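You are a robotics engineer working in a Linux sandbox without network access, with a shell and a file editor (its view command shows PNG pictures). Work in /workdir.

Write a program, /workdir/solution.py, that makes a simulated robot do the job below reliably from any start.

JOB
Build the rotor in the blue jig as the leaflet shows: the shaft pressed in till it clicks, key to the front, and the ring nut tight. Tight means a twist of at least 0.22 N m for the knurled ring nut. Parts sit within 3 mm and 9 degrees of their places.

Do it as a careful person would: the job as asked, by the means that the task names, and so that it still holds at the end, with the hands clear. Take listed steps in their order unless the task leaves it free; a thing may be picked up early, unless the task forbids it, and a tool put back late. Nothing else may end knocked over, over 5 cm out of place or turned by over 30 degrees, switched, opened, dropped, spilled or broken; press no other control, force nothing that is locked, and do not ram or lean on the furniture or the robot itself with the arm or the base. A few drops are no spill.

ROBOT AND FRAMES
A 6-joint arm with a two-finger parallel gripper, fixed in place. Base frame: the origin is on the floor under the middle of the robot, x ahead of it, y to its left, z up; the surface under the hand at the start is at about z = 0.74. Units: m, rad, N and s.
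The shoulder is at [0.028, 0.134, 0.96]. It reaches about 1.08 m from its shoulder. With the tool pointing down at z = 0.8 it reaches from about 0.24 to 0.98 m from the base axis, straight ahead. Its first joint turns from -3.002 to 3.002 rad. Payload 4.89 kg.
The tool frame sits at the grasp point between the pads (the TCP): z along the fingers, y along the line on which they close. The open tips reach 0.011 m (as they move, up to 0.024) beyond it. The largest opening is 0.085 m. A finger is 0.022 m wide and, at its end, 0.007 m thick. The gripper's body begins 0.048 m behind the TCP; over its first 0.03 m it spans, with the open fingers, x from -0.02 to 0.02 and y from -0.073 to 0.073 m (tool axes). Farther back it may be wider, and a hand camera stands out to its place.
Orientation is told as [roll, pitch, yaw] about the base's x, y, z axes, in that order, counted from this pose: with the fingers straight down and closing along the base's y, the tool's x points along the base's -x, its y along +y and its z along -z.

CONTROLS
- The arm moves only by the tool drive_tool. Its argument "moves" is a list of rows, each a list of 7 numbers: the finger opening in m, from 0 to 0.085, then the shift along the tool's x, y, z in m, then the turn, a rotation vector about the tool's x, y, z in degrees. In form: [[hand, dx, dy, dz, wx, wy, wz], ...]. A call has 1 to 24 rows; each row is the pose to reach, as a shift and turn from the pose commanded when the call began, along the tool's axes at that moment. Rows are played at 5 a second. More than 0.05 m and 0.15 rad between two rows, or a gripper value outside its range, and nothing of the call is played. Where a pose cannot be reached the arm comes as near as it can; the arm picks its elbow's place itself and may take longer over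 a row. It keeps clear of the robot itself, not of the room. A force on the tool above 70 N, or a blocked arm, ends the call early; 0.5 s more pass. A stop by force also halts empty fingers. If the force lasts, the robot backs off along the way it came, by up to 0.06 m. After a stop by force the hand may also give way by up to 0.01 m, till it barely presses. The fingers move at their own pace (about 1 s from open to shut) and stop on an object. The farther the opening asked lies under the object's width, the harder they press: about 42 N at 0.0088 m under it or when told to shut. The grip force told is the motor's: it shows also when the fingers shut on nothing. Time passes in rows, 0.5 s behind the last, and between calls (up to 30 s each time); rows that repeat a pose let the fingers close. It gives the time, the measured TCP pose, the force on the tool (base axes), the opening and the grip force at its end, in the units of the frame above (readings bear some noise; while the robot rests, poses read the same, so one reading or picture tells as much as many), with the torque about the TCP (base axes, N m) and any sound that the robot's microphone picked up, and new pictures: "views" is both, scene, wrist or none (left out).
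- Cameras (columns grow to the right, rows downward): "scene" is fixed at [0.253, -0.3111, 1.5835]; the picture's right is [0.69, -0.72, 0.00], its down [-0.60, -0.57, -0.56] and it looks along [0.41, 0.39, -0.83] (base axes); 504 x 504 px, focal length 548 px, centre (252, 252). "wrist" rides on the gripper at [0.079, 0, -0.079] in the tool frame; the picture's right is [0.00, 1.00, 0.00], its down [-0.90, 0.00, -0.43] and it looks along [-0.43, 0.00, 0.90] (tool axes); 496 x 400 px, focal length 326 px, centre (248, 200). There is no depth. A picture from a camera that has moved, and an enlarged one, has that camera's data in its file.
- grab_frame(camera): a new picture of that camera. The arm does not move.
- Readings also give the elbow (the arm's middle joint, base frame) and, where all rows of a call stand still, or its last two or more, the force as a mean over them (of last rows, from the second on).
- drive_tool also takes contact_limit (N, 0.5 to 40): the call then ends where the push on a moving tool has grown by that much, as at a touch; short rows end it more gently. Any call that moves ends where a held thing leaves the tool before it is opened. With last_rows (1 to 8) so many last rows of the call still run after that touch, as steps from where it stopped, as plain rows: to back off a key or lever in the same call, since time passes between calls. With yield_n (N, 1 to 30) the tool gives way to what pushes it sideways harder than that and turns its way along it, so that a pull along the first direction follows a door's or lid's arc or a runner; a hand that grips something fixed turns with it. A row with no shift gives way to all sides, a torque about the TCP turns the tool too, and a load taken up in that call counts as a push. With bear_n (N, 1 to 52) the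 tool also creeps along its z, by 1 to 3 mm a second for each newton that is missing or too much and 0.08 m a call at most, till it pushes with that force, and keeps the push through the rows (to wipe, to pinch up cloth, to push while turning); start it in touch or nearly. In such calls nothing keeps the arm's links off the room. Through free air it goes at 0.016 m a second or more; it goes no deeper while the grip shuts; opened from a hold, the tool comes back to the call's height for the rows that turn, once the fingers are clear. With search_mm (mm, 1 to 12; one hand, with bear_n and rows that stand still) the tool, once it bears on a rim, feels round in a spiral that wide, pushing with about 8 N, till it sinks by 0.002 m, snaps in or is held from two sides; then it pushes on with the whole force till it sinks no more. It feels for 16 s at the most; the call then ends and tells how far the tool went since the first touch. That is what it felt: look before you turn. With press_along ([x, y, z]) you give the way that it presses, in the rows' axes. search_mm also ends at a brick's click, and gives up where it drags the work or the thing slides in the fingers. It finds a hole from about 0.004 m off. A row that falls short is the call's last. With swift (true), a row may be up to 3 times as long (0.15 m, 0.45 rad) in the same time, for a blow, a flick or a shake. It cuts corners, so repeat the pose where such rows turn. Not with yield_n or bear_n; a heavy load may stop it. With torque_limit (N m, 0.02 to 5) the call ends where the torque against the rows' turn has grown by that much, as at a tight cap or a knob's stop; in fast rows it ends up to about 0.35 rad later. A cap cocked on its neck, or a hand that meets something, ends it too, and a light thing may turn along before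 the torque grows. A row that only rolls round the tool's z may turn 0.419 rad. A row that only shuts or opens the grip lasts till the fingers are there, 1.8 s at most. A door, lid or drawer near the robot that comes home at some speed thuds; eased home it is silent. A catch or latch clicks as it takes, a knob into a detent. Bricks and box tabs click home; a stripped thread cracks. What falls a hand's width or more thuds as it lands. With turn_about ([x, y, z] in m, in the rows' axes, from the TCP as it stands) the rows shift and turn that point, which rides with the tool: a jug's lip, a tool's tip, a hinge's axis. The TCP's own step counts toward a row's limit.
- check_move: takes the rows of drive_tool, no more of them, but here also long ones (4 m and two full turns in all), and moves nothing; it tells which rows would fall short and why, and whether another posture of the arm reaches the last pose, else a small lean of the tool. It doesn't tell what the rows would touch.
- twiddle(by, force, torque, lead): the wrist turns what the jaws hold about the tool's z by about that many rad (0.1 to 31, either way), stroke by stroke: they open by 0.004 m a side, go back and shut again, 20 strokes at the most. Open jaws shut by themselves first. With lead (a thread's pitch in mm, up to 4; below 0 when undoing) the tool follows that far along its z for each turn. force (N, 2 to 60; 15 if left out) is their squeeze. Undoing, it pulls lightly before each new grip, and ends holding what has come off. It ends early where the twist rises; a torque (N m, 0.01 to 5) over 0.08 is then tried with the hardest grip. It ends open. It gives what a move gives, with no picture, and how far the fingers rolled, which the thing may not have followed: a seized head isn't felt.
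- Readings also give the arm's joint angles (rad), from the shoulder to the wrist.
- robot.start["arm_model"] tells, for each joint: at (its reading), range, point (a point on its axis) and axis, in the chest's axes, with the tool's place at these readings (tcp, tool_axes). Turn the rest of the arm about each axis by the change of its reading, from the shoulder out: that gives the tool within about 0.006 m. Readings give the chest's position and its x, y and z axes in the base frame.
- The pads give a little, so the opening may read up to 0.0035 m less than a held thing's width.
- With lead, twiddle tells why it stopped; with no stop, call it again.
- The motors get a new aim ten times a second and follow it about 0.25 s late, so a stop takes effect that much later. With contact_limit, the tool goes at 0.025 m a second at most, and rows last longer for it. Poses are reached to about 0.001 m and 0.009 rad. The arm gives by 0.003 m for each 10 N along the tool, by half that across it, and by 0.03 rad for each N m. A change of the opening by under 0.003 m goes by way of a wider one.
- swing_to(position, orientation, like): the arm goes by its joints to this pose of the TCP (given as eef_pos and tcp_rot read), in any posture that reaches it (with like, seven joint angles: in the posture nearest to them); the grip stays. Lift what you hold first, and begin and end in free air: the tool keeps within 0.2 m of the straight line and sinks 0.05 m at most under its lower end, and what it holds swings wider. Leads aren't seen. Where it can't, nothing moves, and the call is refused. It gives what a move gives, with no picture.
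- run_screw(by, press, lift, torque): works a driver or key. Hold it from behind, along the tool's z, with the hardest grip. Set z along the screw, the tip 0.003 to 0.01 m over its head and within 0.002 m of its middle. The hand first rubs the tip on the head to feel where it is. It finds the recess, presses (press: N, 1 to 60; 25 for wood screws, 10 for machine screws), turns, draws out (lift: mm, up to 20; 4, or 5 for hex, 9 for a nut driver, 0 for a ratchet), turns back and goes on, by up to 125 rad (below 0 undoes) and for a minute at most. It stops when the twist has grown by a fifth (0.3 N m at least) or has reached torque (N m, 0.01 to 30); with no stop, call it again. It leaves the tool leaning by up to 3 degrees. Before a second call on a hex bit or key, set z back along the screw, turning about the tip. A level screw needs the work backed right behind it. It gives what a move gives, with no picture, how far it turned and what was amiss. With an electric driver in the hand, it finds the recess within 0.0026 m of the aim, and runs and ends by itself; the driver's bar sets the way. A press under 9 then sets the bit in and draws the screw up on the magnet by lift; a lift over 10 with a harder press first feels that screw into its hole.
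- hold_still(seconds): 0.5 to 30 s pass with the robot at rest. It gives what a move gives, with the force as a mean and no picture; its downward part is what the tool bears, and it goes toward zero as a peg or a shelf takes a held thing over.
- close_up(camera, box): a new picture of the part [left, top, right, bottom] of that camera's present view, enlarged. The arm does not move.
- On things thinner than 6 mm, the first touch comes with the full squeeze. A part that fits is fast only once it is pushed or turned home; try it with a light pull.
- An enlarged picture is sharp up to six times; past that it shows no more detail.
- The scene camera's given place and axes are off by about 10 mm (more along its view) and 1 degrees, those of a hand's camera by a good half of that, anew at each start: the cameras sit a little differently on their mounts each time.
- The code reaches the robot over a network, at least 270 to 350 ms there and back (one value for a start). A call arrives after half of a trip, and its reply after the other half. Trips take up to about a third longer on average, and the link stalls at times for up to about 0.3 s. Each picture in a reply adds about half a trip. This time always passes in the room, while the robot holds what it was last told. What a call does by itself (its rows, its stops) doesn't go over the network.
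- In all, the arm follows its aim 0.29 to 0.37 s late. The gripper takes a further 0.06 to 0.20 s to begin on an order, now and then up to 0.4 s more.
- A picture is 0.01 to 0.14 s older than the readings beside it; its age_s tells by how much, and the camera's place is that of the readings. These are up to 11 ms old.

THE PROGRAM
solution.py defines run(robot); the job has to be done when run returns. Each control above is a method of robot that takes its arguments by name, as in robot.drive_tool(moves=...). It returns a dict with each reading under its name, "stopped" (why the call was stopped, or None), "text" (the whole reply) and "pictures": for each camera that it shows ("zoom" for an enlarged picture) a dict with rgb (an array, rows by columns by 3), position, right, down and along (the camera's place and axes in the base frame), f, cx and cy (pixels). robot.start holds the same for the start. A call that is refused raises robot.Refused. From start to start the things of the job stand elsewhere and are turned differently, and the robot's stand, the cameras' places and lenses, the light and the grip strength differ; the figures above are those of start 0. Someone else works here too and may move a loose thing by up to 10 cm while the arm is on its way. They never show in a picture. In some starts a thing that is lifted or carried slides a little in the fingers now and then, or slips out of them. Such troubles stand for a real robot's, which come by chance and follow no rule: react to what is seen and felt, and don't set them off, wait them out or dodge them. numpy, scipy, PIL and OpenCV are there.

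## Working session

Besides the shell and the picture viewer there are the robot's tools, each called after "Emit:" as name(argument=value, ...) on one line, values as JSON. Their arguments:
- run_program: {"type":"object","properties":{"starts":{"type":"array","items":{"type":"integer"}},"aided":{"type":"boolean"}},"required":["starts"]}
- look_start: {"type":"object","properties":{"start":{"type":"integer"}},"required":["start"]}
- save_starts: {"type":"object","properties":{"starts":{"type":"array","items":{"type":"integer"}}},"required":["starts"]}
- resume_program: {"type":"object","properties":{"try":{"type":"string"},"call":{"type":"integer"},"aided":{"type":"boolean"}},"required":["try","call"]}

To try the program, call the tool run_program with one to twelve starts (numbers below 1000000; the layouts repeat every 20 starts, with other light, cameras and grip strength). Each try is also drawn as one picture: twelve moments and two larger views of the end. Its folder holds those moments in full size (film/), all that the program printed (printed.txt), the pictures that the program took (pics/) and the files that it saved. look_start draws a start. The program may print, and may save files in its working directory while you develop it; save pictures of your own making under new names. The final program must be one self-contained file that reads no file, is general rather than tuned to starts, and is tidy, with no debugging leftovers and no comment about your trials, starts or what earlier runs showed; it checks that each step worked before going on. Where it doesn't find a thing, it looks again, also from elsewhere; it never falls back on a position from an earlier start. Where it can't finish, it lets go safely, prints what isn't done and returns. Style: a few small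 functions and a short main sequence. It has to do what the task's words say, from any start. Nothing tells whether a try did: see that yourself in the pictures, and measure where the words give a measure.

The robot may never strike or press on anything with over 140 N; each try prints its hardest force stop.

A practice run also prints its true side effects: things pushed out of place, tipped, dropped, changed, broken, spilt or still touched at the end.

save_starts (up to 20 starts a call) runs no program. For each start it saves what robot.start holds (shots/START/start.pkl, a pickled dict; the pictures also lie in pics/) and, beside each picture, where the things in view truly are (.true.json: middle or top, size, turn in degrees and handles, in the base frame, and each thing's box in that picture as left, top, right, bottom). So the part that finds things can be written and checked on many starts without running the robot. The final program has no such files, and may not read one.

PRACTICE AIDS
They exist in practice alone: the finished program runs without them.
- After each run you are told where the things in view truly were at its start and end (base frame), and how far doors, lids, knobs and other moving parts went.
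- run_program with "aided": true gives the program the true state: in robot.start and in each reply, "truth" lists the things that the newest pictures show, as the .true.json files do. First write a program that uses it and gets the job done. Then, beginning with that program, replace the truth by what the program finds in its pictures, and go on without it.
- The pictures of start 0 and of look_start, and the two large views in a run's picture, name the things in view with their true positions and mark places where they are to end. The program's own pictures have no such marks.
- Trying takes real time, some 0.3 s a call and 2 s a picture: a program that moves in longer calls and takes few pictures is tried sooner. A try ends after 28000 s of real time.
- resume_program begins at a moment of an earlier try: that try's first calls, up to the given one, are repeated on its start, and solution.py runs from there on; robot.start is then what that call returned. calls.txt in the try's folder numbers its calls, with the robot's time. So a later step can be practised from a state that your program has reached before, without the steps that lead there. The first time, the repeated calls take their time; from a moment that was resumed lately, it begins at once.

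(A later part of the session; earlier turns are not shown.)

```bash
cd /workdir && ls && wc -l src/*.py && cat build.sh && cat src/a_core.py
```

```text
__pycache__
base.py
build.sh
dev.py
harness
ins.py
lg.sh
log.txt
mont.py
pics
runs
shots
solution.py
src
src_v1
src_v2
src_v3
src_v3b
start0
t1.py
t2.py
t20.py
t21.py
t22.py
t23.py
t24.py
t25.py
t26.py
t27.py
t28.py
t29.py
t3.py
t30.py
t31.py
t32.py
t4.py
t40.py
t41.py
t42.py
t43.py
t44.py
t45.py
t46.py
t47.py
t48.py
t49.py
t5.py
t50.py
t51.py
t52.py
t53.py
v
vis.py
  343 src/a_core.py
   85 src/b_survey.py
  109 src/c_arm.py
  101 src/d_cell.py
   87 src/e_hold.py
  145 src/f_find.py
  241 src/g_job.py
   43 src/z_dbg.py
 1154 total
#!/bin/bash
cd /workdir
if [ "$1" = final ]; then cat src/[a-y]_*.py | grep -v '# dbg$' > solution.py; else cat src/*.py > solution.py; fi
python3 -m py_compile solution.py
"""Build the rotor in the blue jig: shaft, end ring, two packs, four magnets, end ring, nut, bearing.

Every part is found with the hand camera by fitting its edges, measured again in the fingers,
lowered under a force limit, and checked in a picture before the next one is fetched.
Poses are 4 x 4 matrices in the base frame. A part's own frame sits in the middle of its top face,
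x toward its key; the hand's frame sits at the TCP, z up along the fingers, x away from the camera.
"""
import re
from collections import namedtuple
from contextlib import suppress
from copy import copy

import cv2
import numpy as np
from numpy.linalg import inv, norm
from scipy.ndimage import gaussian_filter1d, label
from scipy.spatial import cKDTree
from scipy.spatial.transform import Rotation

MM = 0.001
DEG = np.pi / 180
ROUND = 1e-9
TABLE = 0.74
OPEN = 0.085
TWIST = 0.35
THREAD_PITCH = 1.75
ATTEMPTS = 10
TOOL_AXES = np.diag([-1.0, 1.0, -1.0])


class Unfinished(Exception):
    """A step that could not be done."""


class Slipped(Exception):
    """The held part has left the fingers."""


# ---------------------------------------------------------------- geometry

def at(x=0.0, y=0.0, z=0.0, roll=0.0, pitch=0.0, yaw=0.0):
    pose = np.eye(4)
    pose[:3, :3] = Rotation.from_euler("xyz", [roll, pitch, yaw]).as_matrix()
    pose[:3, 3] = x, y, z
    return pose


def coords(pose):
    return np.r_[pose[:3, 3], Rotation.from_matrix(pose[:3, :3]).as_euler("xyz")]


def wrap(angle, period=2 * np.pi):
    return (angle + period / 2) % period - period / 2


def lean(pose):
    return np.arccos(np.clip(pose[2, 2], -1, 1))


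def put(pose, edges):
    """Edges are rows of a point and its tangent; this moves them by a pose."""
    return np.hstack([edges[:, :3] @ pose[:3, :3].T + pose[:3, 3], edges[:, 3:] @ pose[:3, :3].T])


def line(a, b, n):
    a, b = np.array(a) * MM, np.array(b) * MM
    points = a + (b - a) * np.linspace(0.1, 0.9, n)[:, None]
    return np.hstack([points, np.tile((b - a) / norm(b - a), (n, 1))])


def chain(corners, n):
    return np.vstack([line(a, b, n) for a, b in zip(corners, corners[1:])])


def rectangle(x0, x1, half, z, n):
    return chain([(x0, -half, z), (x1, -half, z), (x1, half, z), (x0, half, z), (x0, -half, z)], n)


def circle(radius, z, n, start=0, end=360):
    t = (start + (np.arange(n) + 0.5) / n * (end - start)) * DEG
    return np.c_[radius * MM * np.cos(t), radius * MM * np.sin(t), z * MM + 0 * t, -np.sin(t), np.cos(t), 0 * t]


def fixed(*edges):
    """A model is a function from the eye, a point in its own frame, to the edges that show from there."""
    return lambda eye: np.vstack(edges)


def hull(corners):
    """The model of a convex body: its outline."""
    def outline(eye):
        sight = eye / MM - corners.mean(0)
        seen = Rotation.align_vectors([[0, 0, 1]], [sight])[0].apply(corners - eye / MM)
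        seen = np.float32(seen[:, :2] / seen[:, 2:] * norm(sight))
        ring = cv2.convexHull(seen, returnPoints=False).ravel()
        return np.vstack([line(corners[a], corners[b], int(norm(seen[a] - seen[b])))
                          for a, b in zip(ring, np.roll(ring, 1))])
    return outline


def lathed(*edges):
    """The model of a round body: edges whose x is turned toward the eye."""
    return lambda eye: put(at(yaw=np.arctan2(eye[1], eye[0])), np.vstack(edges))


# ---------------------------------------------------------------- the parts (edge models in mm)

KEYED_DISC = np.vstack([circle(28.25, 0, 40), circle(7.15, 0, 22, 30, 330),
                        chain([(6.5, -2.95, 0), (9.72, -2.95, 0), (9.72, 2.95, 0), (6.5, 2.95, 0)], 5)])
SLOT_EDGES = rectangle(-2.84, 2.84, 9.32, 0, 4)
SLOTS = [at(yaw=a * DEG) @ at(0.02096) for a in (-135, 135, -45, 45)]
JIG_EDGES = np.vstack(
    [put(at(z=-0.0276), rectangle(26, 42, 30, 0, 10)), circle(22, 0, 36), circle(7.2, 0, 16, 52, 308),
     line((4.7, -5.4, 0), (4.7, 5.4, 0), 6)]
    + [put(at(x, y), circle(2.2, -25, 8)) for x in (-0.032, 0.032) for y in (-0.052, 0.052)])
JIG_HEIGHT, STAND_HEIGHT, TRAY_FLOOR = 0.038, 0.0265, 0.004
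COLLAR, SHAFT_RISE = 0.006, 0.0911
MAGNET_BLOCK = hull(np.array([(i * (2.5 - inset), j * (9 - inset), z) for i in (-1, 1) for j in (-1, 1)
                              for inset, z in ((1, 0), (0, -2), (0, -33), (1, -35))]))


def flanks(radius, top, bottom, n):
    return np.vstack([line((0, y, top), (0, y, bottom), n) for y in (-radius, radius)])


SHAFT_ROUNDS = np.vstack([flanks(7, -40, -72, 8), flanks(5, -5, -22, 3), circle(3.6, 0, 16),
                          circle(12, -85.1, 22, -110, 110), circle(12, -91.1, 16, -80, 80)])
SHAFT_SIDE = lathed(flanks(7, -36, -85, 20), flanks(5, -3, -22, 8), flanks(7, -93, -110, 7), circle(3.6, 0, 5, -60, 60),
                    *[circle(r, z, 8, -70, 70) for r, z in ((12, -85.1), (12, -91.1), (6.5, -111))])


def shaft_edges(eye):
    """The model of the upright shaft; its key shows from the front only."""
    side = np.arctan2(eye[1], eye[0])
    key = [line((9.25, -2.65, -85.1), (9.25, 2.65, -85.1), 5)]
    for s in (-1, 1):
        x = 6.5 if s * side > 17 * DEG else 9.25
        key.append(line((x, s * 2.65, -87), (x, s * 2.65, -40), 16))
    return np.vstack([put(at(yaw=side), SHAFT_ROUNDS)] + key * bool(abs(side) < 90 * DEG))


def plain(rgb):
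    return rgb


def brightened(rgb):
    return 16 * np.sqrt(rgb)


def redness(rgb):
    return np.maximum(rgb[..., [0] * 3] - rgb[..., [1] * 3] + 100, 0)


# grip: how far the finger tips go below its top; period: the turn after which it fits again;
# frame: depth of the middle and radius of a close picture; slop: how far its real edges stray from the model
Part = namedtuple("Part", "name length width height grip period frame edges tone slop", defaults=(plain, 0.2 * MM))
JIG = Part("jig", 0.09, 0.13, JIG_HEIGHT, 0, 2 * np.pi, (0.015, 0.07), fixed(JIG_EDGES), slop=0)
SHAFT = Part("shaft", 0.010, 0.010, 0.111, 0.022, 2 * np.pi, (0.04, 0.042), shaft_edges)
RING = Part("end ring", 0.058, 0.058, 0.008, 0.0068, 2 * np.pi, (0, 0.034), fixed(KEYED_DISC))
PACK = Part("lamination pack", 0.058, 0.058, 0.018, 0.013, 2 * np.pi, (0, 0.034),
            fixed(KEYED_DISC, *[put(slot, SLOT_EDGES) for slot in SLOTS]))
MAGNET = Part("magnet", 0.005, 0.018, 0.035, 0.014, np.pi, (0.015, 0.021), MAGNET_BLOCK, brightened, 0.25 * MM)
NUT = Part("ring nut", 0.034, 0.034, 0.013, 0.0115, ROUND, (0.005, 0.023),
           lathed(circle(6.6, 0, 24), circle(9.1, 0, 12, -80, 80), circle(16.6, -2, 47), circle(16.6, -13, 17, -60, 60)),
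           brightened, 0.4 * MM)
BEARING = Part("ball bearing", 0.026, 0.026, 0.008, 0.0068, ROUND, (0, 0.018),
               fixed(circle(11.1, 0, 40), circle(7.2, 0, 30)), redness)


def laid(part, length, width, height, period, edges, own):
    """The part as it lies after a fall, x toward the end that belongs on top; own is the frame of the edges."""
    return Part(part.name, length, width, height, min(height - MM, height / 2 + 0.006), period, part.frame,
                lambda eye: put(own, edges((inv(own) @ np.r_[eye, 1])[:3])))


def on_rim(part, thickness):
    faces = np.vstack([circle(part.width / 2 / MM - 0.4, z / MM, 20) for z in (0, -thickness)])[:, :3] / MM
    return laid(part, thickness, part.width, part.width, np.pi, hull(faces),
                at(thickness / 2, 0, -part.width / 2, pitch=90 * DEG))


SHAFT_SLOPE = 5 * DEG
FLIPPED_NUT = NUT._replace(edges=lathed(circle(6.1, 0, 24), circle(16.6, 0, 47), circle(16.6, -11, 17, -60, 60)))
POSTURES = {
    SHAFT.name: [laid(SHAFT, 0.111, 0.015, 0.016, 2 * np.pi, SHAFT_SIDE,
                      at(z=-0.007, pitch=90 * DEG + SHAFT_SLOPE) @ at(z=0.0555)), SHAFT],
    MAGNET.name: [laid(MAGNET, 0.035, 0.018, 0.005, np.pi, MAGNET_BLOCK, at(0.0175, 0, -0.0025, pitch=90 * DEG)),
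                  laid(MAGNET, 0.035, 0.005, 0.018, np.pi, MAGNET_BLOCK, at(0.0175, 0, -0.009, 90 * DEG, 0, 90 * DEG)),
                  MAGNET],
    NUT.name: [NUT, FLIPPED_NUT, on_rim(NUT, 0.011)],
    **{part.name: [part, on_rim(part, part.height)] for part in (RING, PACK, BEARING)}}


def only(part, shows):
    """The part with just the edges for which shows(points, eye) holds."""
    return part._replace(edges=lambda eye: (edges := part.edges(eye))[shows(edges[:, :3], eye)])


def beside_shaft(points, eye):
    toward = eye[:2] / norm(eye[:2])
    return (points[:, :2] @ toward > 0) | (abs(points[:, :2] @ (toward[::-1] * (1, -1))) > 0.007)


MAGNET_IN_TRAY = only(MAGNET, lambda points, eye: points[:, 2] > -0.013)
MAGNET_IN_HAND = only(MAGNET, lambda points, eye: (points[:, 2] > -MM) | (points[:, 2] < -0.023))
SLOT_RIM = MAGNET._replace(edges=fixed(rectangle(-2.84, 2.84, 9.32, 0, 8)), tone=plain, frame=(0, 0.015))


# ---------------------------------------------------------------- pictures and edge fitting

class View:
    """A picture with its camera; mount corrects the camera's given place and axes."""

    def __init__(self, picture, mount=np.zeros(6)):
        self.rgb = np.asarray(picture["rgb"], np.float32)
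        self.f = picture["f"]
        self.centre = np.array([picture["cx"], picture["cy"]]) - 0.5
        u, _, vt = np.linalg.svd(np.array([picture["right"], picture["down"], picture["along"]]).T)
        self.given = at(*picture["position"])
        self.given[:3, :3] = u @ vt
        self.mounted(mount)

    def mounted(self, mount):
        pose = self.given @ at(*mount)
        self.eye, self.axes = pose[:3, 3], pose[:3, :3]
        return self

    def toned(self, tone):
        view = copy(self)
        view.rgb = tone(self.rgb)
        return view

    def eye_in(self, pose):
        return (self.eye - pose[:3, 3]) @ pose[:3, :3]

    def project(self, points):
        q = (np.asarray(points) - self.eye) @ self.axes
        return q[..., :2] / np.maximum(q[..., 2:], 1e-3) * self.f + self.centre

    def on_level(self, points, z):
        """Where the rays through these points meet the height z."""
        ray = points - self.eye
        return (self.eye + ray * (z - self.eye[2]) / ray[..., 2:])[..., :2]

    def sample(self, pixels, border=cv2.BORDER_REPLICATE):
        pixels = pixels.astype(np.float32)
        return cv2.remap(self.rgb, pixels[..., 0], pixels[..., 1], cv2.INTER_LINEAR, borderMode=border)

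    def plan(self, middle, cells, cell, border=cv2.BORDER_REPLICATE):
        """The picture as seen from straight above: columns along x, rows along y."""
        x, y = np.meshgrid(*[np.arange(-cells, cells + 1) * cell] * 2)
        return self.sample(self.project(np.dstack([x, y, 0 * x]) + middle), border)


def edge_scores(view, part, guesses, n, cell):
    """For each guess, how well the part's edges lie on the picture's when it is shifted by up to n cells."""
    middle = guesses[0][:3, 3]
    outlines = []
    for guess in guesses:
        edges = put(guess, part.edges(view.eye_in(guess)))
        points = view.on_level(edges[:, :3], middle[2])
        along = view.on_level(edges[:, :3] + 1e-4 * edges[:, 3:], middle[2]) - points
        bins = np.round(np.arctan2(along[:, 1], along[:, 0]) / (np.pi / 8)).astype(int) % 8
        outlines.append((np.round((points - middle[:2]) / cell).astype(int), bins))
    cells = n + max(abs(points).max() for points, _ in outlines) + 1
    plan = cv2.GaussianBlur(np.log(view.toned(part.tone).plan(middle, cells, cell) + 20), (0, 0), 1.0)
    gx, gy = cv2.Sobel(plan, -1, 1, 0) / 8, cv2.Sobel(plan, -1, 0, 1) / 8
    across = np.array([norm(np.cos(a) * gy - np.sin(a) * gx, axis=2) for a in np.arange(8) * np.pi / 8])
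    strength = across ** 3 / (across.max(0) ** 2 + 1e-9) / (across.max(0) + 0.04)
    for points, bins in outlines:
        yield sum(strength[k, j - n:j + n + 1, i - n:i + n + 1] for (i, j), k in zip(points + cells, bins)) / len(bins)


def match(views, part, guesses, span, cell=0.4 * MM):
    """The guess, shifted level by up to span, that agrees best with the pictures; and its score."""
    n = int(span / cell)
    scores = map(sum, zip(*[edge_scores(view, part, guesses, n, cell) for view in views]))
    score, guess = max(zip(scores, guesses), key=lambda pair: pair[0].max())
    j, i = np.unravel_index(score.argmax(), score.shape)
    return at((i - n) * cell, (j - n) * cell) @ guess, score[j, i]


def trace(view, edges, reach):
    """For each model point, the strongest picture edge within reach pixels: place, normal, found."""
    pixels = view.project(edges[:, :3])
    along = view.project(edges[:, :3] + 1e-4 * edges[:, 3:]) - pixels
    along /= norm(along, axis=1)[:, None] + 1e-12
    normal = along[:, ::-1] * [1, -1]
    steps = np.arange(-reach - 2, reach + 2.1, 0.5)
    ray = pixels[:, None] + steps[:, None] * normal[:, None]
    profile = np.mean([view.sample(ray + k * along[:, None]) for k in (-1.5, 0, 1.5)], axis=0)
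    slope = 2 * norm(gaussian_filter1d(profile, 1.5, axis=1, order=1), axis=2)
    peaks = np.where(slope[:, 4:-4] >= np.maximum(slope[:, 3:-5], slope[:, 5:-3]), slope[:, 4:-4], 0)
    peak = peaks.argmax(1) + 4
    a, b, c = (slope[np.arange(len(edges)), peak + k] for k in (-1, 0, 1))
    inside = ((ray > 0) & (ray < np.array(view.rgb.shape[1::-1]) - 1)).all((1, 2))
    offset = steps[peak] + 0.25 * (a - c) / np.minimum(a - 2 * b + c, -1e-6)
    return pixels + normal * offset[:, None], normal, inside & (peaks.max(1) > 2.5)


def misfit(scene, x, traces):
    return np.concatenate([((view.project(edges[:, :3]) - place) * normal).sum(1)[found]
                           for (view, edges), (place, normal, found) in zip(scene(x), traces)])


def solve(scene, x, spread, traces, tolerance):
    """One robust Gauss-Newton step for the parameters x of scene(x), a list of (view, edges)."""
    r = misfit(scene, x, traces)
    jacobian = np.array([(misfit(scene, x + 1e-3 * d, traces) - r) * 1e3 for d in np.diag(spread)]).T
    step = np.zeros(len(x))
    for k in range(8):
        weight = 1 / (1 + ((r + jacobian @ step) / (tolerance / (1.5 + k) + 0.2)) ** 2)
        step = -np.linalg.solve(jacobian.T * weight @ jacobian + np.eye(len(x)),
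                                jacobian.T @ (weight * r) + x / spread)
    return x + step * spread


FIXED = 1e-6
LYING = np.array([5 * MM, 5 * MM, FIXED, FIXED, FIXED, 5 * DEG])
LEVEL = np.array([5 * MM, 5 * MM, 5 * MM, FIXED, FIXED, 5 * DEG])
FREE = np.array([5 * MM, 5 * MM, 5 * MM, 5 * DEG, 5 * DEG, 5 * DEG])
SAGGING = np.array([FIXED, 5 * MM, 5 * MM, FIXED, 5 * DEG, FIXED])


def locate(views, part, guesses, span, spread):
    """The pose of a part in the pictures, and the share of its edges that they bear out.

    spread says how far it may shift and turn from the best guess, in level axes with y to the picture's right.
    """
    rough, _ = match(views, part, guesses, span)
    models = [(view.toned(part.tone), part.edges(view.eye_in(rough))) for view in views]
    axes = at(*rough[:3, 3], yaw=np.arctan2(-views[0].axes[0, 0], views[0].axes[1, 0]))
    slop = max(1, part.slop * views[0].f / norm(views[0].eye - rough[:3, 3]))

    def scene(x):
        return [(view, put(axes @ at(*x) @ inv(axes) @ rough, edges)) for view, edges in models]

    x = np.zeros(6)
    for reach in np.round(np.array([6, 4, 3, 2]) * slop):
        traces = [trace(view, edges, reach) for view, edges in scene(x)]
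        x = solve(scene, x, spread, traces, reach)
    share = np.sum(abs(misfit(scene, x, traces)) < slop) / sum(len(edges) for _, edges in models)
    return axes @ at(*x) @ inv(axes) @ rough, share
```

```bash
cd /workdir && cat src/b_survey.py src/c_arm.py src/d_cell.py
```

```text
# ---------------------------------------------------------------- what lies on the table

Thing = namedtuple("Thing", "kind place points")
HEIGHTS = {"jig": 0.012, "tray": 0.04, "stand": 0.026, RING.name: 0.008, PACK.name: 0.018,
           NUT.name: 0.013, BEARING.name: 0.008, "other": 0.025}


def classify(short, long, fill, tint, light):
    """A blob's kind from its size, and its pixels' tint and brightness against the table's."""
    warm, blue = tint.T
    if np.mean((blue > 0.35) & (warm < 0.25)) > 0.3 and 0.06 < short < 0.13 and 0.1 < long < 0.18:
        return "jig"
    if 0.14 < long < 0.26 and short < 0.08:
        return "tray"
    if np.mean(blue < -0.08) > 0.4 and 0.045 < short and long < 0.085:
        return RING.name
    if np.mean(warm > 0.8) > 0.12 and 0.016 < short and long < 0.045:
        return BEARING.name
    if 0.025 < short and long < 0.05:
        return NUT.name
    if 0.05 < short and long < 0.08 and fill < 0.84 and long < 1.3 * short:
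        return PACK.name
    if 0.035 < short < 0.09 and long < 0.13:
        return "stand"
    return "other"


def things_in(view, cell=1.5 * MM):
    """The blobs that stand out from the green table, each with points (x, y, top) to keep clear of."""
    middle = np.r_[view.on_level(view.eye + view.axes[:, 2], TABLE + 0.008), TABLE + 0.008]
    cells = int(0.55 / cell)
    plan = view.plan(middle, cells, cell, cv2.BORDER_CONSTANT)
    seen = cv2.erode(np.uint8(plan.sum(2) > 0), np.ones((5, 5))) > 0
    red, green, blue = np.log(plan + 8).transpose(2, 0, 1)
    tint = np.dstack([red - green, blue - green])
    table = seen & (tint[..., 0] < -0.12) & (tint[..., 1] < 0.08)
    if table.sum() < 1000:
        return []
    tint -= np.median(tint[table], axis=0)
    light = green - np.median(green[table])
    solid = np.uint8(~seen | (tint[..., 0] > 0.2) | (tint[..., 1] > 0.3) | (light < -1.1))
    solid = cv2.morphologyEx(solid, cv2.MORPH_OPEN, np.ones((2, 2)))
    count, labels, boxes, _ = cv2.connectedComponentsWithStats(solid)
    things = []
    for k in np.flatnonzero(boxes[1:, 4] * cell ** 2 > 50e-6) + 1:
        blob = labels == k
        outline = max(cv2.findContours(np.uint8(blob), cv2.RETR_EXTERNAL, cv2.CHAIN_APPROX_NONE)[0], key=len)
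        place, size, _ = cv2.minAreaRect(outline)
        if (blob & ~seen).any():
            kind, bright = "wall", np.uint8(blob & seen & (light > 0.1))
            blob = cv2.morphologyEx(bright, cv2.MORPH_OPEN, np.ones((5, 5))) > 0
            heights = 0.02 + 3 * cell * cv2.distanceTransform(np.uint8(labels == k), cv2.DIST_L2, 3)
        else:
            fill = cv2.contourArea(outline) / max(size[0] * size[1], 1)
            kind = classify(*np.sort(size) * cell + cell, fill, tint[blob], light[blob])
            heights = np.full(blob.shape, HEIGHTS[kind])
            log_blob(kind, (np.array(place) - cells) * cell + middle[:2], np.sort(size) * cell + cell, fill, tint[blob], light[blob])  # dbg
        j, i = np.nonzero(blob[::3, ::3])
        points = np.c_[(np.c_[i, j] * 3 - cells) * cell + middle[:2], TABLE + heights[3 * j, 3 * i]]
        things.append(Thing(kind, (np.array(place) - cells) * cell + middle[:2], points))
    return things


def merge(views):
    """The things of several views; of each, the sighting from most nearly above."""
    sightings = [(norm(thing.place - view.eye[:2]), thing) for view in views for thing in things_in(view)]
    things, walls = [], [np.zeros((0, 3))]
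    for _, thing in sorted(sightings, key=lambda s: s[0]):
        if thing.kind == "wall":
            walls.append(thing.points)
        elif all(norm(t.place - thing.place) > 0.025 for t in things):
            things.append(thing)
    walls = np.vstack(walls)
    return things, walls[gaps(walls, points_of(things)) > 0.01]


def points_of(things):
    return np.vstack([np.zeros((0, 3))] + [thing.points for thing in things])


def gaps(points, others):
    """The level distance from each point to the nearest of the others."""
    return cKDTree(others[:, :2]).query(np.asarray(points)[..., :2])[0]


# ---------------------------------------------------------------- the arm

def tip_depth(opening):
    """How far the finger tips reach beyond the TCP at an opening."""
    return 0.057 * np.sqrt(1 - (opening / 0.114 - 0.103) ** 2) - 0.0328


def raised(pose, height):
    return at(z=max(height - pose[2, 3], 0)) @ pose


class Arm:
    """Drives the hand to absolute poses and takes pictures with the calibrated hand camera."""

    def __init__(self, robot):
        self.robot = robot
        self.opening = OPEN
        self.mount = np.zeros(6)
        self.bias = np.zeros(3)
        self.heard = ""
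        self.taken_at = None
        self.read(robot.start)
        self.camera = inv(self.pose) @ View(robot.start["pictures"]["wrist"]).given

    def read(self, reply):
        self.reply = reply
        self.pose = at(*(reply["eef_pos"] + self.bias), *reply["tcp_rot"])
        self.width = reply["grip_width"]
        self.stopped = reply["stopped"] or ""
        self.heard += str(reply.get("heard", ""))
        log_reply(self)  # dbg

    def path(self, goals, step):
        """Poses in small steps through the goals; the yaw goes the way that unwinds the wrist."""
        joints, start, poses = self.reply["joint angles"], coords(self.pose), []
        start[5] = joints[0] - joints[-1] + wrap(start[5] - joints[0] + joints[-1])
        for goal in map(coords, goals):
            n = int(max(norm((goal - start)[:3]), norm((goal - start)[3:]) / 2.7) / step) + 1
            poses += [at(*c) for c in np.linspace(start, goal, n + 1)[not poses:]]
            start = goal
        return poses

    def move(self, *goals, opening=None, step=0.045, rest=0, **guard):
        """Go straight from goal to goal; False if the move was stopped or fell short."""
        self.opening = self.opening if opening is None else float(np.clip(opening, 0, OPEN))
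        start, poses = self.pose, self.path(goals, step) + [goals[-1]] * rest
        for leg in np.array_split(poses, (len(poses) + 23) // 24):
            rows = [TOOL_AXES @ np.c_[m[:3, 3], Rotation.from_matrix(m[:3, :3]).as_rotvec(degrees=True)]
                    for m in inv(start) @ leg]
            self.read(self.robot.drive_tool(moves=[[self.opening, *row.T.ravel().tolist()] for row in rows], **guard))
            start = leg[-1]
            if "left the tool" in self.stopped:
                raise Slipped
            if self.stopped or norm((self.pose - start)[:3, 3]) > 0.02:
                return False
        return True

    def shift(self, x=0.0, y=0.0, z=0.0, yaw=0.0, **options):
        return self.move(at(x, y, z) @ self.pose @ at(yaw=yaw), **options)

    def grip(self, opening):
        self.shift(opening=opening, rest=1)

    def miss(self, goal, point=(0, 0, 0)):
        """The shift and turn that bring a point of the hand's frame to where goal has it."""
        return np.r_[((goal - self.pose) @ np.r_[point, 1])[:3], wrap(coords(goal)[5] - coords(self.pose)[5])]

    def trim(self, goal, point):
        """Make up for the arm's small errors at that point."""
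        for _ in range(4):
            x, y, _, yaw = self.miss(goal, point)
            if np.hypot(x, y) < 0.45 * MM and abs(yaw) < 0.7 * DEG:
                return
            self.shift(0.7 * x, 0.7 * y, yaw=yaw * (abs(yaw) > 0.5 * DEG))

    def travel(self, goal, height, opening=None):
        """Go to goal by way of a level at least at that height."""
        if self.pose[2, 3] < height - 0.02 and opening not in (None, self.opening):
            self.move(raised(self.pose, height))
        return self.move(raised(self.pose, height), raised(goal, height), goal, opening=opening)

    def look(self, point=None, radius=None):
        """A picture from the hand camera, enlarged to that radius round point if one is given."""
        if point is None:
            reply = self.robot.grab_frame(camera="wrist")
        else:
            whole = self.robot.start["pictures"]["wrist"]
            size = np.array(whole["rgb"].shape[1::-1])
            q = inv(self.pose @ self.camera @ at(*self.mount)) @ np.r_[point, 1]
            half = size / 2 * np.clip(whole["f"] * radius / q[2] / (size[1] / 2), 1 / 6, 0.95)
            middle = np.clip(q[:2] / q[2] * whole["f"] + (whole["cx"], whole["cy"]), half, size - half)
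            box = np.r_[middle - half, middle + half].round().astype(int).tolist()
            reply = self.robot.close_up(camera="wrist", box=box)
        view = View(reply["pictures"]["wrist" if point is None else "zoom"], self.mount)
        view.hand = view.given @ inv(self.camera)
        log_view(self, view, reply)  # dbg
        return view

    def look_at(self, part, pose, margin=0.003):
        depth, radius = part.frame
        return self.look((pose @ (0, 0, -depth, 1))[:3], radius + margin)

    def facing(self, point, distance, yaw=0.0, pitch=0.0, aside=(0, 0)):
        """The hand's pose from which the camera sees point at that distance, aside of the picture's middle."""
        turn = at(pitch=pitch, yaw=yaw)
        seen = turn @ self.camera @ np.r_[distance * np.r_[aside, 1], 1]
        return at(*(point - seen[:3])) @ turn


# ---------------------------------------------------------------- the table and the jig

TRAVEL = TABLE + 0.175
CARRY = TABLE + 0.205
SURVEY = TABLE + 0.44
PALM = 0.048
# distance, yaw and pitch of the hand camera, and the jig's place in its picture
CALIBRATION_VIEWS = [(0.25, 0, 0, 0, 0), (0.25, 0, 22, 0.3, -0.25), (0.25, 0, -14, -0.3, -0.15),
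                     (0.25, 80, 0, -0.3, -0.2), (0.14, 80, 0, 0, -0.05), (0.14, 0, 0, 0, -0.05),
                     (0.14, -80, 0, 0, -0.05), (0.25, -80, 0, 0.3, -0.2)]


class Cell:
    """The robot with what it knows of the table: the things on it, the jig and the stack's height."""

    def __init__(self, robot):
        self.arm = Arm(robot)
        self.take_in([View(robot.start["pictures"]["scene"])])
        jigs = self.places("jig")
        self.middle = jigs[0] if jigs else self.arm.pose[:2, 3] * (1.4, 0)
        self.jig = self.top = None
        self.stack = 0.0

    def take_in(self, views):
        self.views = views
        self.things, self.walls = merge(views)
        log_things(self, views)  # dbg

    def survey(self, shift=0.0):
        """Look straight down on the table from three places."""
        arm, views = self.arm, []
        for side in np.array([1, 0, -1]) * (1 if arm.pose[1, 3] > self.middle[1] else -1):
            point = np.r_[self.middle + (0.02 + shift, 0.28 * side - 0.03), TABLE]
            goal = arm.facing(point, SURVEY - TABLE, pitch=25 * DEG)
            arm.travel(goal, goal[2, 3], OPEN)
            views.append(arm.look())
        self.take_in(views)

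    def places(self, kind):
        return [thing.place for thing in self.things if thing.kind == kind]

    def forget(self, place):
        self.things = [thing for thing in self.things if norm(thing.place - place) > 0.02]

    def obstacles(self):
        """Points (x, y, top) of everything that stands on the table."""
        rotor = put(self.jig, np.vstack([circle(29, self.stack / MM, 24), circle(5, SHAFT_RISE / MM, 6)]))
        return np.vstack([points_of(self.things), self.walls, rotor[:, :3]])


def calibrate(cell):
    """Find the jig, and from several views of it the true mounting of the hand camera."""
    arm = cell.arm
    for shift in 0, -0.1, 0.1:
        cell.survey(shift)
        if cell.places("jig"):
            break
    else:
        raise Unfinished("the blue jig was not found")
    jig = at(*cell.places("jig")[0], TABLE + JIG_HEIGHT)
    turns = np.arange(0, 360, 3) * DEG
    views, traces, hands = [], [], []
    for distance, yaw, pitch, *aside in CALIBRATION_VIEWS:
        arm.move(arm.facing(jig[:3, 3] - (0, 0, 0.015), distance, yaw * DEG, pitch * DEG, aside), rest=3)
        view = arm.look_at(JIG, jig)
        guesses = [jig @ at(z=z * MM, yaw=a) for a in turns for z in (0, -5, 5, -10, 10)]
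        pose, share = locate([view], JIG, guesses, 0.028, FREE)
        log_fit(view, JIG, pose, share, "jig view")  # dbg
        if share > 0.6:
            views.append(view)
            traces.append(trace(view, put(pose, JIG_EDGES), 2))
            hands.append(arm.pose)
            jig, turns = at(*pose[:2, 3], jig[2, 3], yaw=coords(pose)[5]), [0]
    if len(views) < len(CALIBRATION_VIEWS) - 2:
        raise Unfinished("the jig could not be measured")

    def scene(x):
        return [(view.mounted(x[:6]), put(jig @ at(*x[6:]), JIG_EDGES)) for view in views]

    spread = np.array([10 * MM] * 3 + [DEG] * 3 + [20 * MM, 20 * MM, 0.1 * MM, FIXED, FIXED, 5 * DEG])
    x = np.zeros(12)
    for tolerance in 200, 20, 4, 3:
        x = solve(scene, x, spread, traces, tolerance)
    arm.mount, cell.jig = x[:6], jig @ at(*x[6:])
    log(f"mount {x[:6]*1000} jig {fmt(cell.jig)} rms {misfit(scene, x, traces).std():.2f}")  # dbg
    align_readings(arm, views, hands)
    cell.middle = cell.jig[:2, 3]
    cell.take_in([view.mounted(arm.mount) for view in cell.views])


def align_readings(arm, views, hands):
    """Fix the camera's given place on the hand, and the offset between its frame and the TCP readings."""
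    lhs = np.vstack([np.c_[hand[:3, :3], np.eye(3)] for hand in hands] + [np.diag([0, 0, 0, 0.3, 0.3, 100])[3:]])
    rhs = np.concatenate([view.given[:3, 3] - hand[:3, 3] for view, hand in zip(views, hands)] + [np.zeros(3)])
    arm.camera[:3, 3], arm.bias = np.linalg.lstsq(lhs, rhs, rcond=None)[0].reshape(2, 3)
    turns = [hand[:3, :3].T @ view.given[:3, :3] for view, hand in zip(views, hands)]
    arm.camera[:3, :3] = Rotation.from_matrix(turns).mean().as_matrix()
    log(f"camera {fmt(arm.camera)} bias {arm.bias*1000} res {1000*(lhs@np.r_[arm.camera[:3,3],arm.bias]-rhs).std():.2f}")  # dbg
    arm.read(arm.reply)
```

```bash
cd /workdir && cat src/e_hold.py src/f_find.py
```

```text
# ---------------------------------------------------------------- taking hold and setting down

def clearance(hand, opening, obstacles):
    """The level gap between the hand at this pose and whatever stands as high round it."""
    tip, half = -tip_depth(opening), opening / 2
    outline = [(x, s * y, z) for s in (-1, 1) for x in (-0.011, 0, 0.011) for y, z in (
        (half, tip), (half + 0.008, tip), (half + 0.015, tip + 0.02), (half + 0.03, tip + 0.04), (0.075, PALM))]
    outline += [(x, y, 0.055) for x in (-0.06, -0.11) for y in (-0.03, 0, 0.03)]
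    outline = np.array(outline) @ hand[:3, :3].T + hand[:3, 3]
    points = obstacles[norm(obstacles[:, :2] - hand[:2, 3], axis=1) < 0.15]
    distances = norm(outline[:, None, :2] - points[:, :2], axis=2)
    return min(distances[outline[:, 2:] < points[:, 2] + 0.004].min(initial=0.015), 10 * (outline[:, 2].min() - TABLE))


def from_above(part, pose):
    """The hand's pose for a plain grip across the part's width."""
    return pose @ at(z=tip_depth(part.width - 0.002) - part.grip)


def close_on(arm, width):
    """Shut the fingers; if they do not stop at that width, open them again and return False."""
    arm.grip(0)
    if abs(arm.width - width) > 0.004:
        arm.grip(width + 0.012)
        return False
    arm.taken_at = arm.pose
    return True


def let_go(arm):
    arm.grip(arm.width + 0.012)
    arm.taken_at = None


def set_down(arm, hand):
    """Carry what is held to this pose of the hand, lower it till it touches and let go."""
    arm.travel(at(z=0.035) @ hand, CARRY)
    arm.move(at(z=-0.004) @ hand, step=0.002, contact_limit=4)
    let_go(arm)


def move_over(arm, width, start, end):
    """Take a thing of that width at one pose of the hand and set it down at another."""
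    arm.travel(at(z=0.035) @ start, CARRY, width + 0.012)
    arm.move(start, step=0.003, contact_limit=5)
    if close_on(arm, width):
        set_down(arm, end @ inv(start) @ arm.pose)


# ---------------------------------------------------------------- setting a fallen part upright

def free_spot(cell):
    """The most open place in front of the jig; its x points sideways, away from the robot's middle."""
    spots = cell.middle + [(x, y) for x in (-0.15, -0.17) for y in np.arange(-0.3, 0.31, 0.02)]
    room = np.minimum(gaps(spots * (1, 0.55), cell.obstacles() * (1, 0.55, 1)), 0.08)
    spot = spots[np.argmax(room - 0.02 * abs(spots - cell.middle)[:, 1])]
    return at(*spot, TABLE, yaw=np.copysign(90 * DEG, spot[1]))


def relocate(cell, shape, pose, spot):
    """Lift the part from where it lies and lay it level on the spot, along the spot's x."""
    obstacles = cell.obstacles()
    inside = (obstacles[:, :2] - pose[:2, 3]) @ pose[:2, :2] / (np.array([shape.length, shape.width]) / 2 + 0.005)
    obstacles = obstacles[norm(inside, ord=3, axis=1) > 1]
    grips = []
    for angle in np.arange(0, 360, 10 if shape.length == shape.width else 90):
        width = shape.width if angle % 180 == 0 else shape.length
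        start = from_above(shape._replace(width=width), pose) @ at(yaw=angle * DEG)
        yaw = wrap(coords(spot)[5] + angle * DEG, shape.period) if shape.length != shape.width else 0
        end = from_above(shape._replace(width=width), at(*spot[:2, 3], TABLE + shape.height, yaw=yaw))
        if width < 0.07 and max(abs(coords(start)[5]), abs(yaw)) < 120 * DEG:
            merit = clearance(start, width + 0.012, obstacles) - 0.001 * coords(start)[5] ** 2
            grips.append((merit - 0.1 * abs(width - shape.width), width, start, end))
    log("relocate", [(round(g[0], 4), g[1], fmt(g[2]), fmt(g[3])) for g in [max(grips, key=lambda g: g[0])]])  # dbg
    move_over(cell.arm, *max(grips, key=lambda grip: grip[0])[1:])


def turn_up(cell, shape, pose, spot):
    """Give the part a quarter turn that brings its x end to the top, with a corner of the slanted pads."""
    turn = 90 * DEG + (SHAFT_SLOPE if shape.name == SHAFT.name else 0)
    corner = at(max(0.013, 0.45 * shape.length) - shape.length / 2, 0, max(MM, shape.height / 2 - 0.015) - shape.height)
    grip = corner @ at(pitch=turn - 30 * DEG) @ at(-0.011, 0, tip_depth(shape.width - 0.002))
    upright = spot @ at(z=shape.length / 2, pitch=-turn) @ at(z=shape.height / 2)
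    log("turn up", fmt(pose @ grip), fmt(upright @ grip))  # dbg
    move_over(cell.arm, shape.width, pose @ grip, upright @ grip)


# ---------------------------------------------------------------- finding the parts

def turned(part, pose, step=4 * DEG):
    """The pose at every turn that makes a difference to the part."""
    return [pose @ at(yaw=a) for a in np.arange(0, part.period + DEG, step)]


def turned_toward(part, pose, other):
    """The pose, turned as near to the other's yaw as makes no difference to the part."""
    surplus = coords(pose)[5] - coords(other)[5]
    return pose @ at(yaw=wrap(surplus, part.period) - surplus)


def is_dark(view, shape, pose):
    """Whether what lies within the outline is no brighter than the table."""
    points = put(pose, shape.edges(view.eye_in(pose)))[:, :3]
    inside = view.sample(view.project(0.65 * points + 0.35 * points.mean(0))[None])
    return np.median(inside.max(2)) < 1.1 * np.median(view.rgb[..., 1])


def fit_near(views, shape, foot, level):
    """The shape's best pose near foot, and its share: lying level there, or else raised and tilted."""
    rises, tilts = ([0], [0]) if level else (np.arange(0, 0.03, 0.004), np.arange(-24, 25, 8) * DEG)
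    guesses = [guess for z in rises for guess in turned(shape, at(*foot) @ at(z=z + shape.height), 8 * DEG)]
    pose, _ = match(views, shape, guesses, 0.015, MM)
    guesses = [pose @ at(z=z, roll=a, pitch=b) for z in ([0] if level else [0, -0.003, 0.003]) for a in tilts for b in tilts]
    pose, _ = match(views, shape, guesses, 0.004, 0.7 * MM)
    return locate(views, shape._replace(slop=0.6 * MM), turned(shape, pose), 0.0015, LYING if level else FREE)


def inspect(cell, part, place):
    """Look at a place from two sides: the way the part lies there and its pose, or None.

    A pack has all the edges of an end ring, so it is fitted as well when a ring is sought.
    """
    shapes, views = POSTURES[part.name] + [PACK] * (part is RING), []
    foot = np.r_[place, cell.jig[2, 3] + cell.stack if norm(place - cell.middle) < 0.03 else TABLE]
    for yaw in -50 * DEG, 50 * DEG:
        cell.arm.travel(at(*place, TRAVEL, yaw=yaw), TRAVEL, OPEN)
        views.append(cell.arm.look(foot + (0, 0, 0.01), max(shape.length for shape in shapes) / 2 + 0.02))
    for level in True, False:
        fits = [(shape, *fit_near(views, shape, foot, level)) for shape in shapes]
        shape, pose, share = max(fits, key=lambda fit: fit[2])
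        log_inspect(views, part, foot, level, fits)  # dbg
        if share > 0.7:
            genuine = shape.name == part.name and (part is not MAGNET or is_dark(views[0], shape, pose))
            return (shape, pose) if genuine else None
    return None


def find_loose(cell, part, place):
    """The part's pose once it stands upright and free on the table; it is set so if it lies otherwise."""
    spot = None
    for _ in range(6):
        found = inspect(cell, part, place)
        if found is None:
            return None
        shape, pose = found
        cell.forget(place)
        level = lean(pose) < DEG and abs(pose[2, 3] - TABLE - shape.height) < MM
        if level and shape is part and gaps(pose[:2, 3], cell.obstacles()) > part.width / 2 + 0.012:
            return find_shaft(cell, part, pose[:2, 3], pose[2, 3]) if part is SHAFT else pose
        spot = free_spot(cell) if spot is None else spot
        along = turned_toward(shape, pose, spot)
        if level and shape is not part and norm((along - spot)[:2, 3]) < 0.03 and along[:3, 0] @ spot[:3, 0] > 0.94:
            turn_up(cell, shape, along, spot)
        else:
            relocate(cell, shape, pose, spot)
        place = spot[:2, 3]
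    return None


def find_shaft(cell, part, place, top=TABLE + STAND_HEIGHT + SHAFT_RISE):
    """The pose of the upright shaft, from the side on which its key shows."""
    guess = at(*place, top)
    for yaw in 0, 120 * DEG, -120 * DEG:
        cell.arm.travel(at(*place, TRAVEL, yaw=yaw), TRAVEL, OPEN)
        view = cell.arm.look_at(part, guess, 0.012)
        for span in 0.016, 0.003:
            guesses = [at(*guess[:3, 3], yaw=yaw + np.pi + a) for a in np.arange(-64, 65, 4) * DEG]
            guess, share = locate([view], part, guesses, span, LYING)
        log_fit(view, part, guess, share, "find " + part.name)  # dbg
        if share > 0.6:
            return guess
        guess[:2, 3] = place
    return None


def find_magnet(cell, part, place):
    """The first magnet that stands in the tray: a dark stripe across its middle line."""
    arm, top = cell.arm, TABLE + TRAY_FLOOR + part.height
    points = next(t for t in cell.things if t.place is place).points[:, :2]
    along = np.linalg.svd(points - points.mean(0), full_matrices=False)[2][0]
    tray = at(*place, top, yaw=np.arctan2(along[1], along[0]) % np.pi)
    arm.travel(raised(tray @ at(yaw=-np.pi / 2), TRAVEL), TRAVEL, OPEN)
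    view = arm.look(tray[:3, 3], 0.085)
    offsets = np.arange(-85, 85) * MM
    strip = np.array([[tray @ (x, y * MM, -0.002, 1) for x in offsets] for y in range(-5, 6)])[..., :3]
    level = gaussian_filter1d(view.sample(view.project(strip)).mean((0, 2)), 1.5)
    stripes, count = label(level < 0.5 * np.median(level))
    log(f"tray stripes {count} min {level.min():.0f} med {np.median(level):.0f}")  # dbg
    for k in range(1, count + 1):
        pose, share = locate([view], MAGNET_IN_TRAY, [tray @ at(offsets[stripes == k].mean())], 0.002, LYING)
        log_fit(view, MAGNET_IN_TRAY, pose, share, "find " + part.name)  # dbg
        if share > 0.5:
            return at(*pose[:3, 3], yaw=coords(tray)[5])
    return None


def likely_places(cell, part):
    """Where the last survey shows something like the part, also on or against other things."""
    tiles = np.unique(np.round(points_of(cell.things)[:, :2] / 0.05), axis=0) * 0.05
    ranked, places = [], []
    for shape in POSTURES[part.name]:
        hits = []
        for tile in tiles:
            view = min(cell.views, key=lambda view: norm(view.eye[:2] - tile))
            guesses = turned(shape, at(*tile, TABLE + shape.height + 0.003), 6 * DEG)
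            pose, score = match([view], shape, guesses, 0.027, MM)
            if norm(pose[:2, 3] - cell.middle) > 0.03 and (part is not MAGNET or is_dark(view, shape, pose)):
                hits.append((score, pose[:2, 3]))
        ranked += enumerate(place for _, place in sorted(hits, key=lambda hit: -hit[0]))
    for _, place in sorted(ranked, key=lambda hit: hit[0]):
        if len(places) < 8 and all(norm(place - other) > 0.02 for other in places):
            places.append(place)
    log("likely", (np.array(places) * 1000).round().tolist())  # dbg
    return places


def find(cell, part):
    """The pose of such a part, ready to be picked; the table is searched anew if none is where it was."""
    kind, finder = {SHAFT.name: ("stand", find_shaft), MAGNET.name: ("tray", find_magnet)}.get(
        part.name, (part.name, find_loose))
    for shift in None, 0, -0.08, 0.08:
        if shift is not None:
            cell.survey(shift)
        for place in sorted(cell.places(kind), key=lambda place: norm(place - cell.middle)):
            if (pose := finder(cell, part, place)) is not None:
                return pose
        for place in [] if shift is None else likely_places(cell, part):
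            if (pose := find_loose(cell, part, place)) is not None:
                return pose
    raise Unfinished(f"no {part.name} was found")
```

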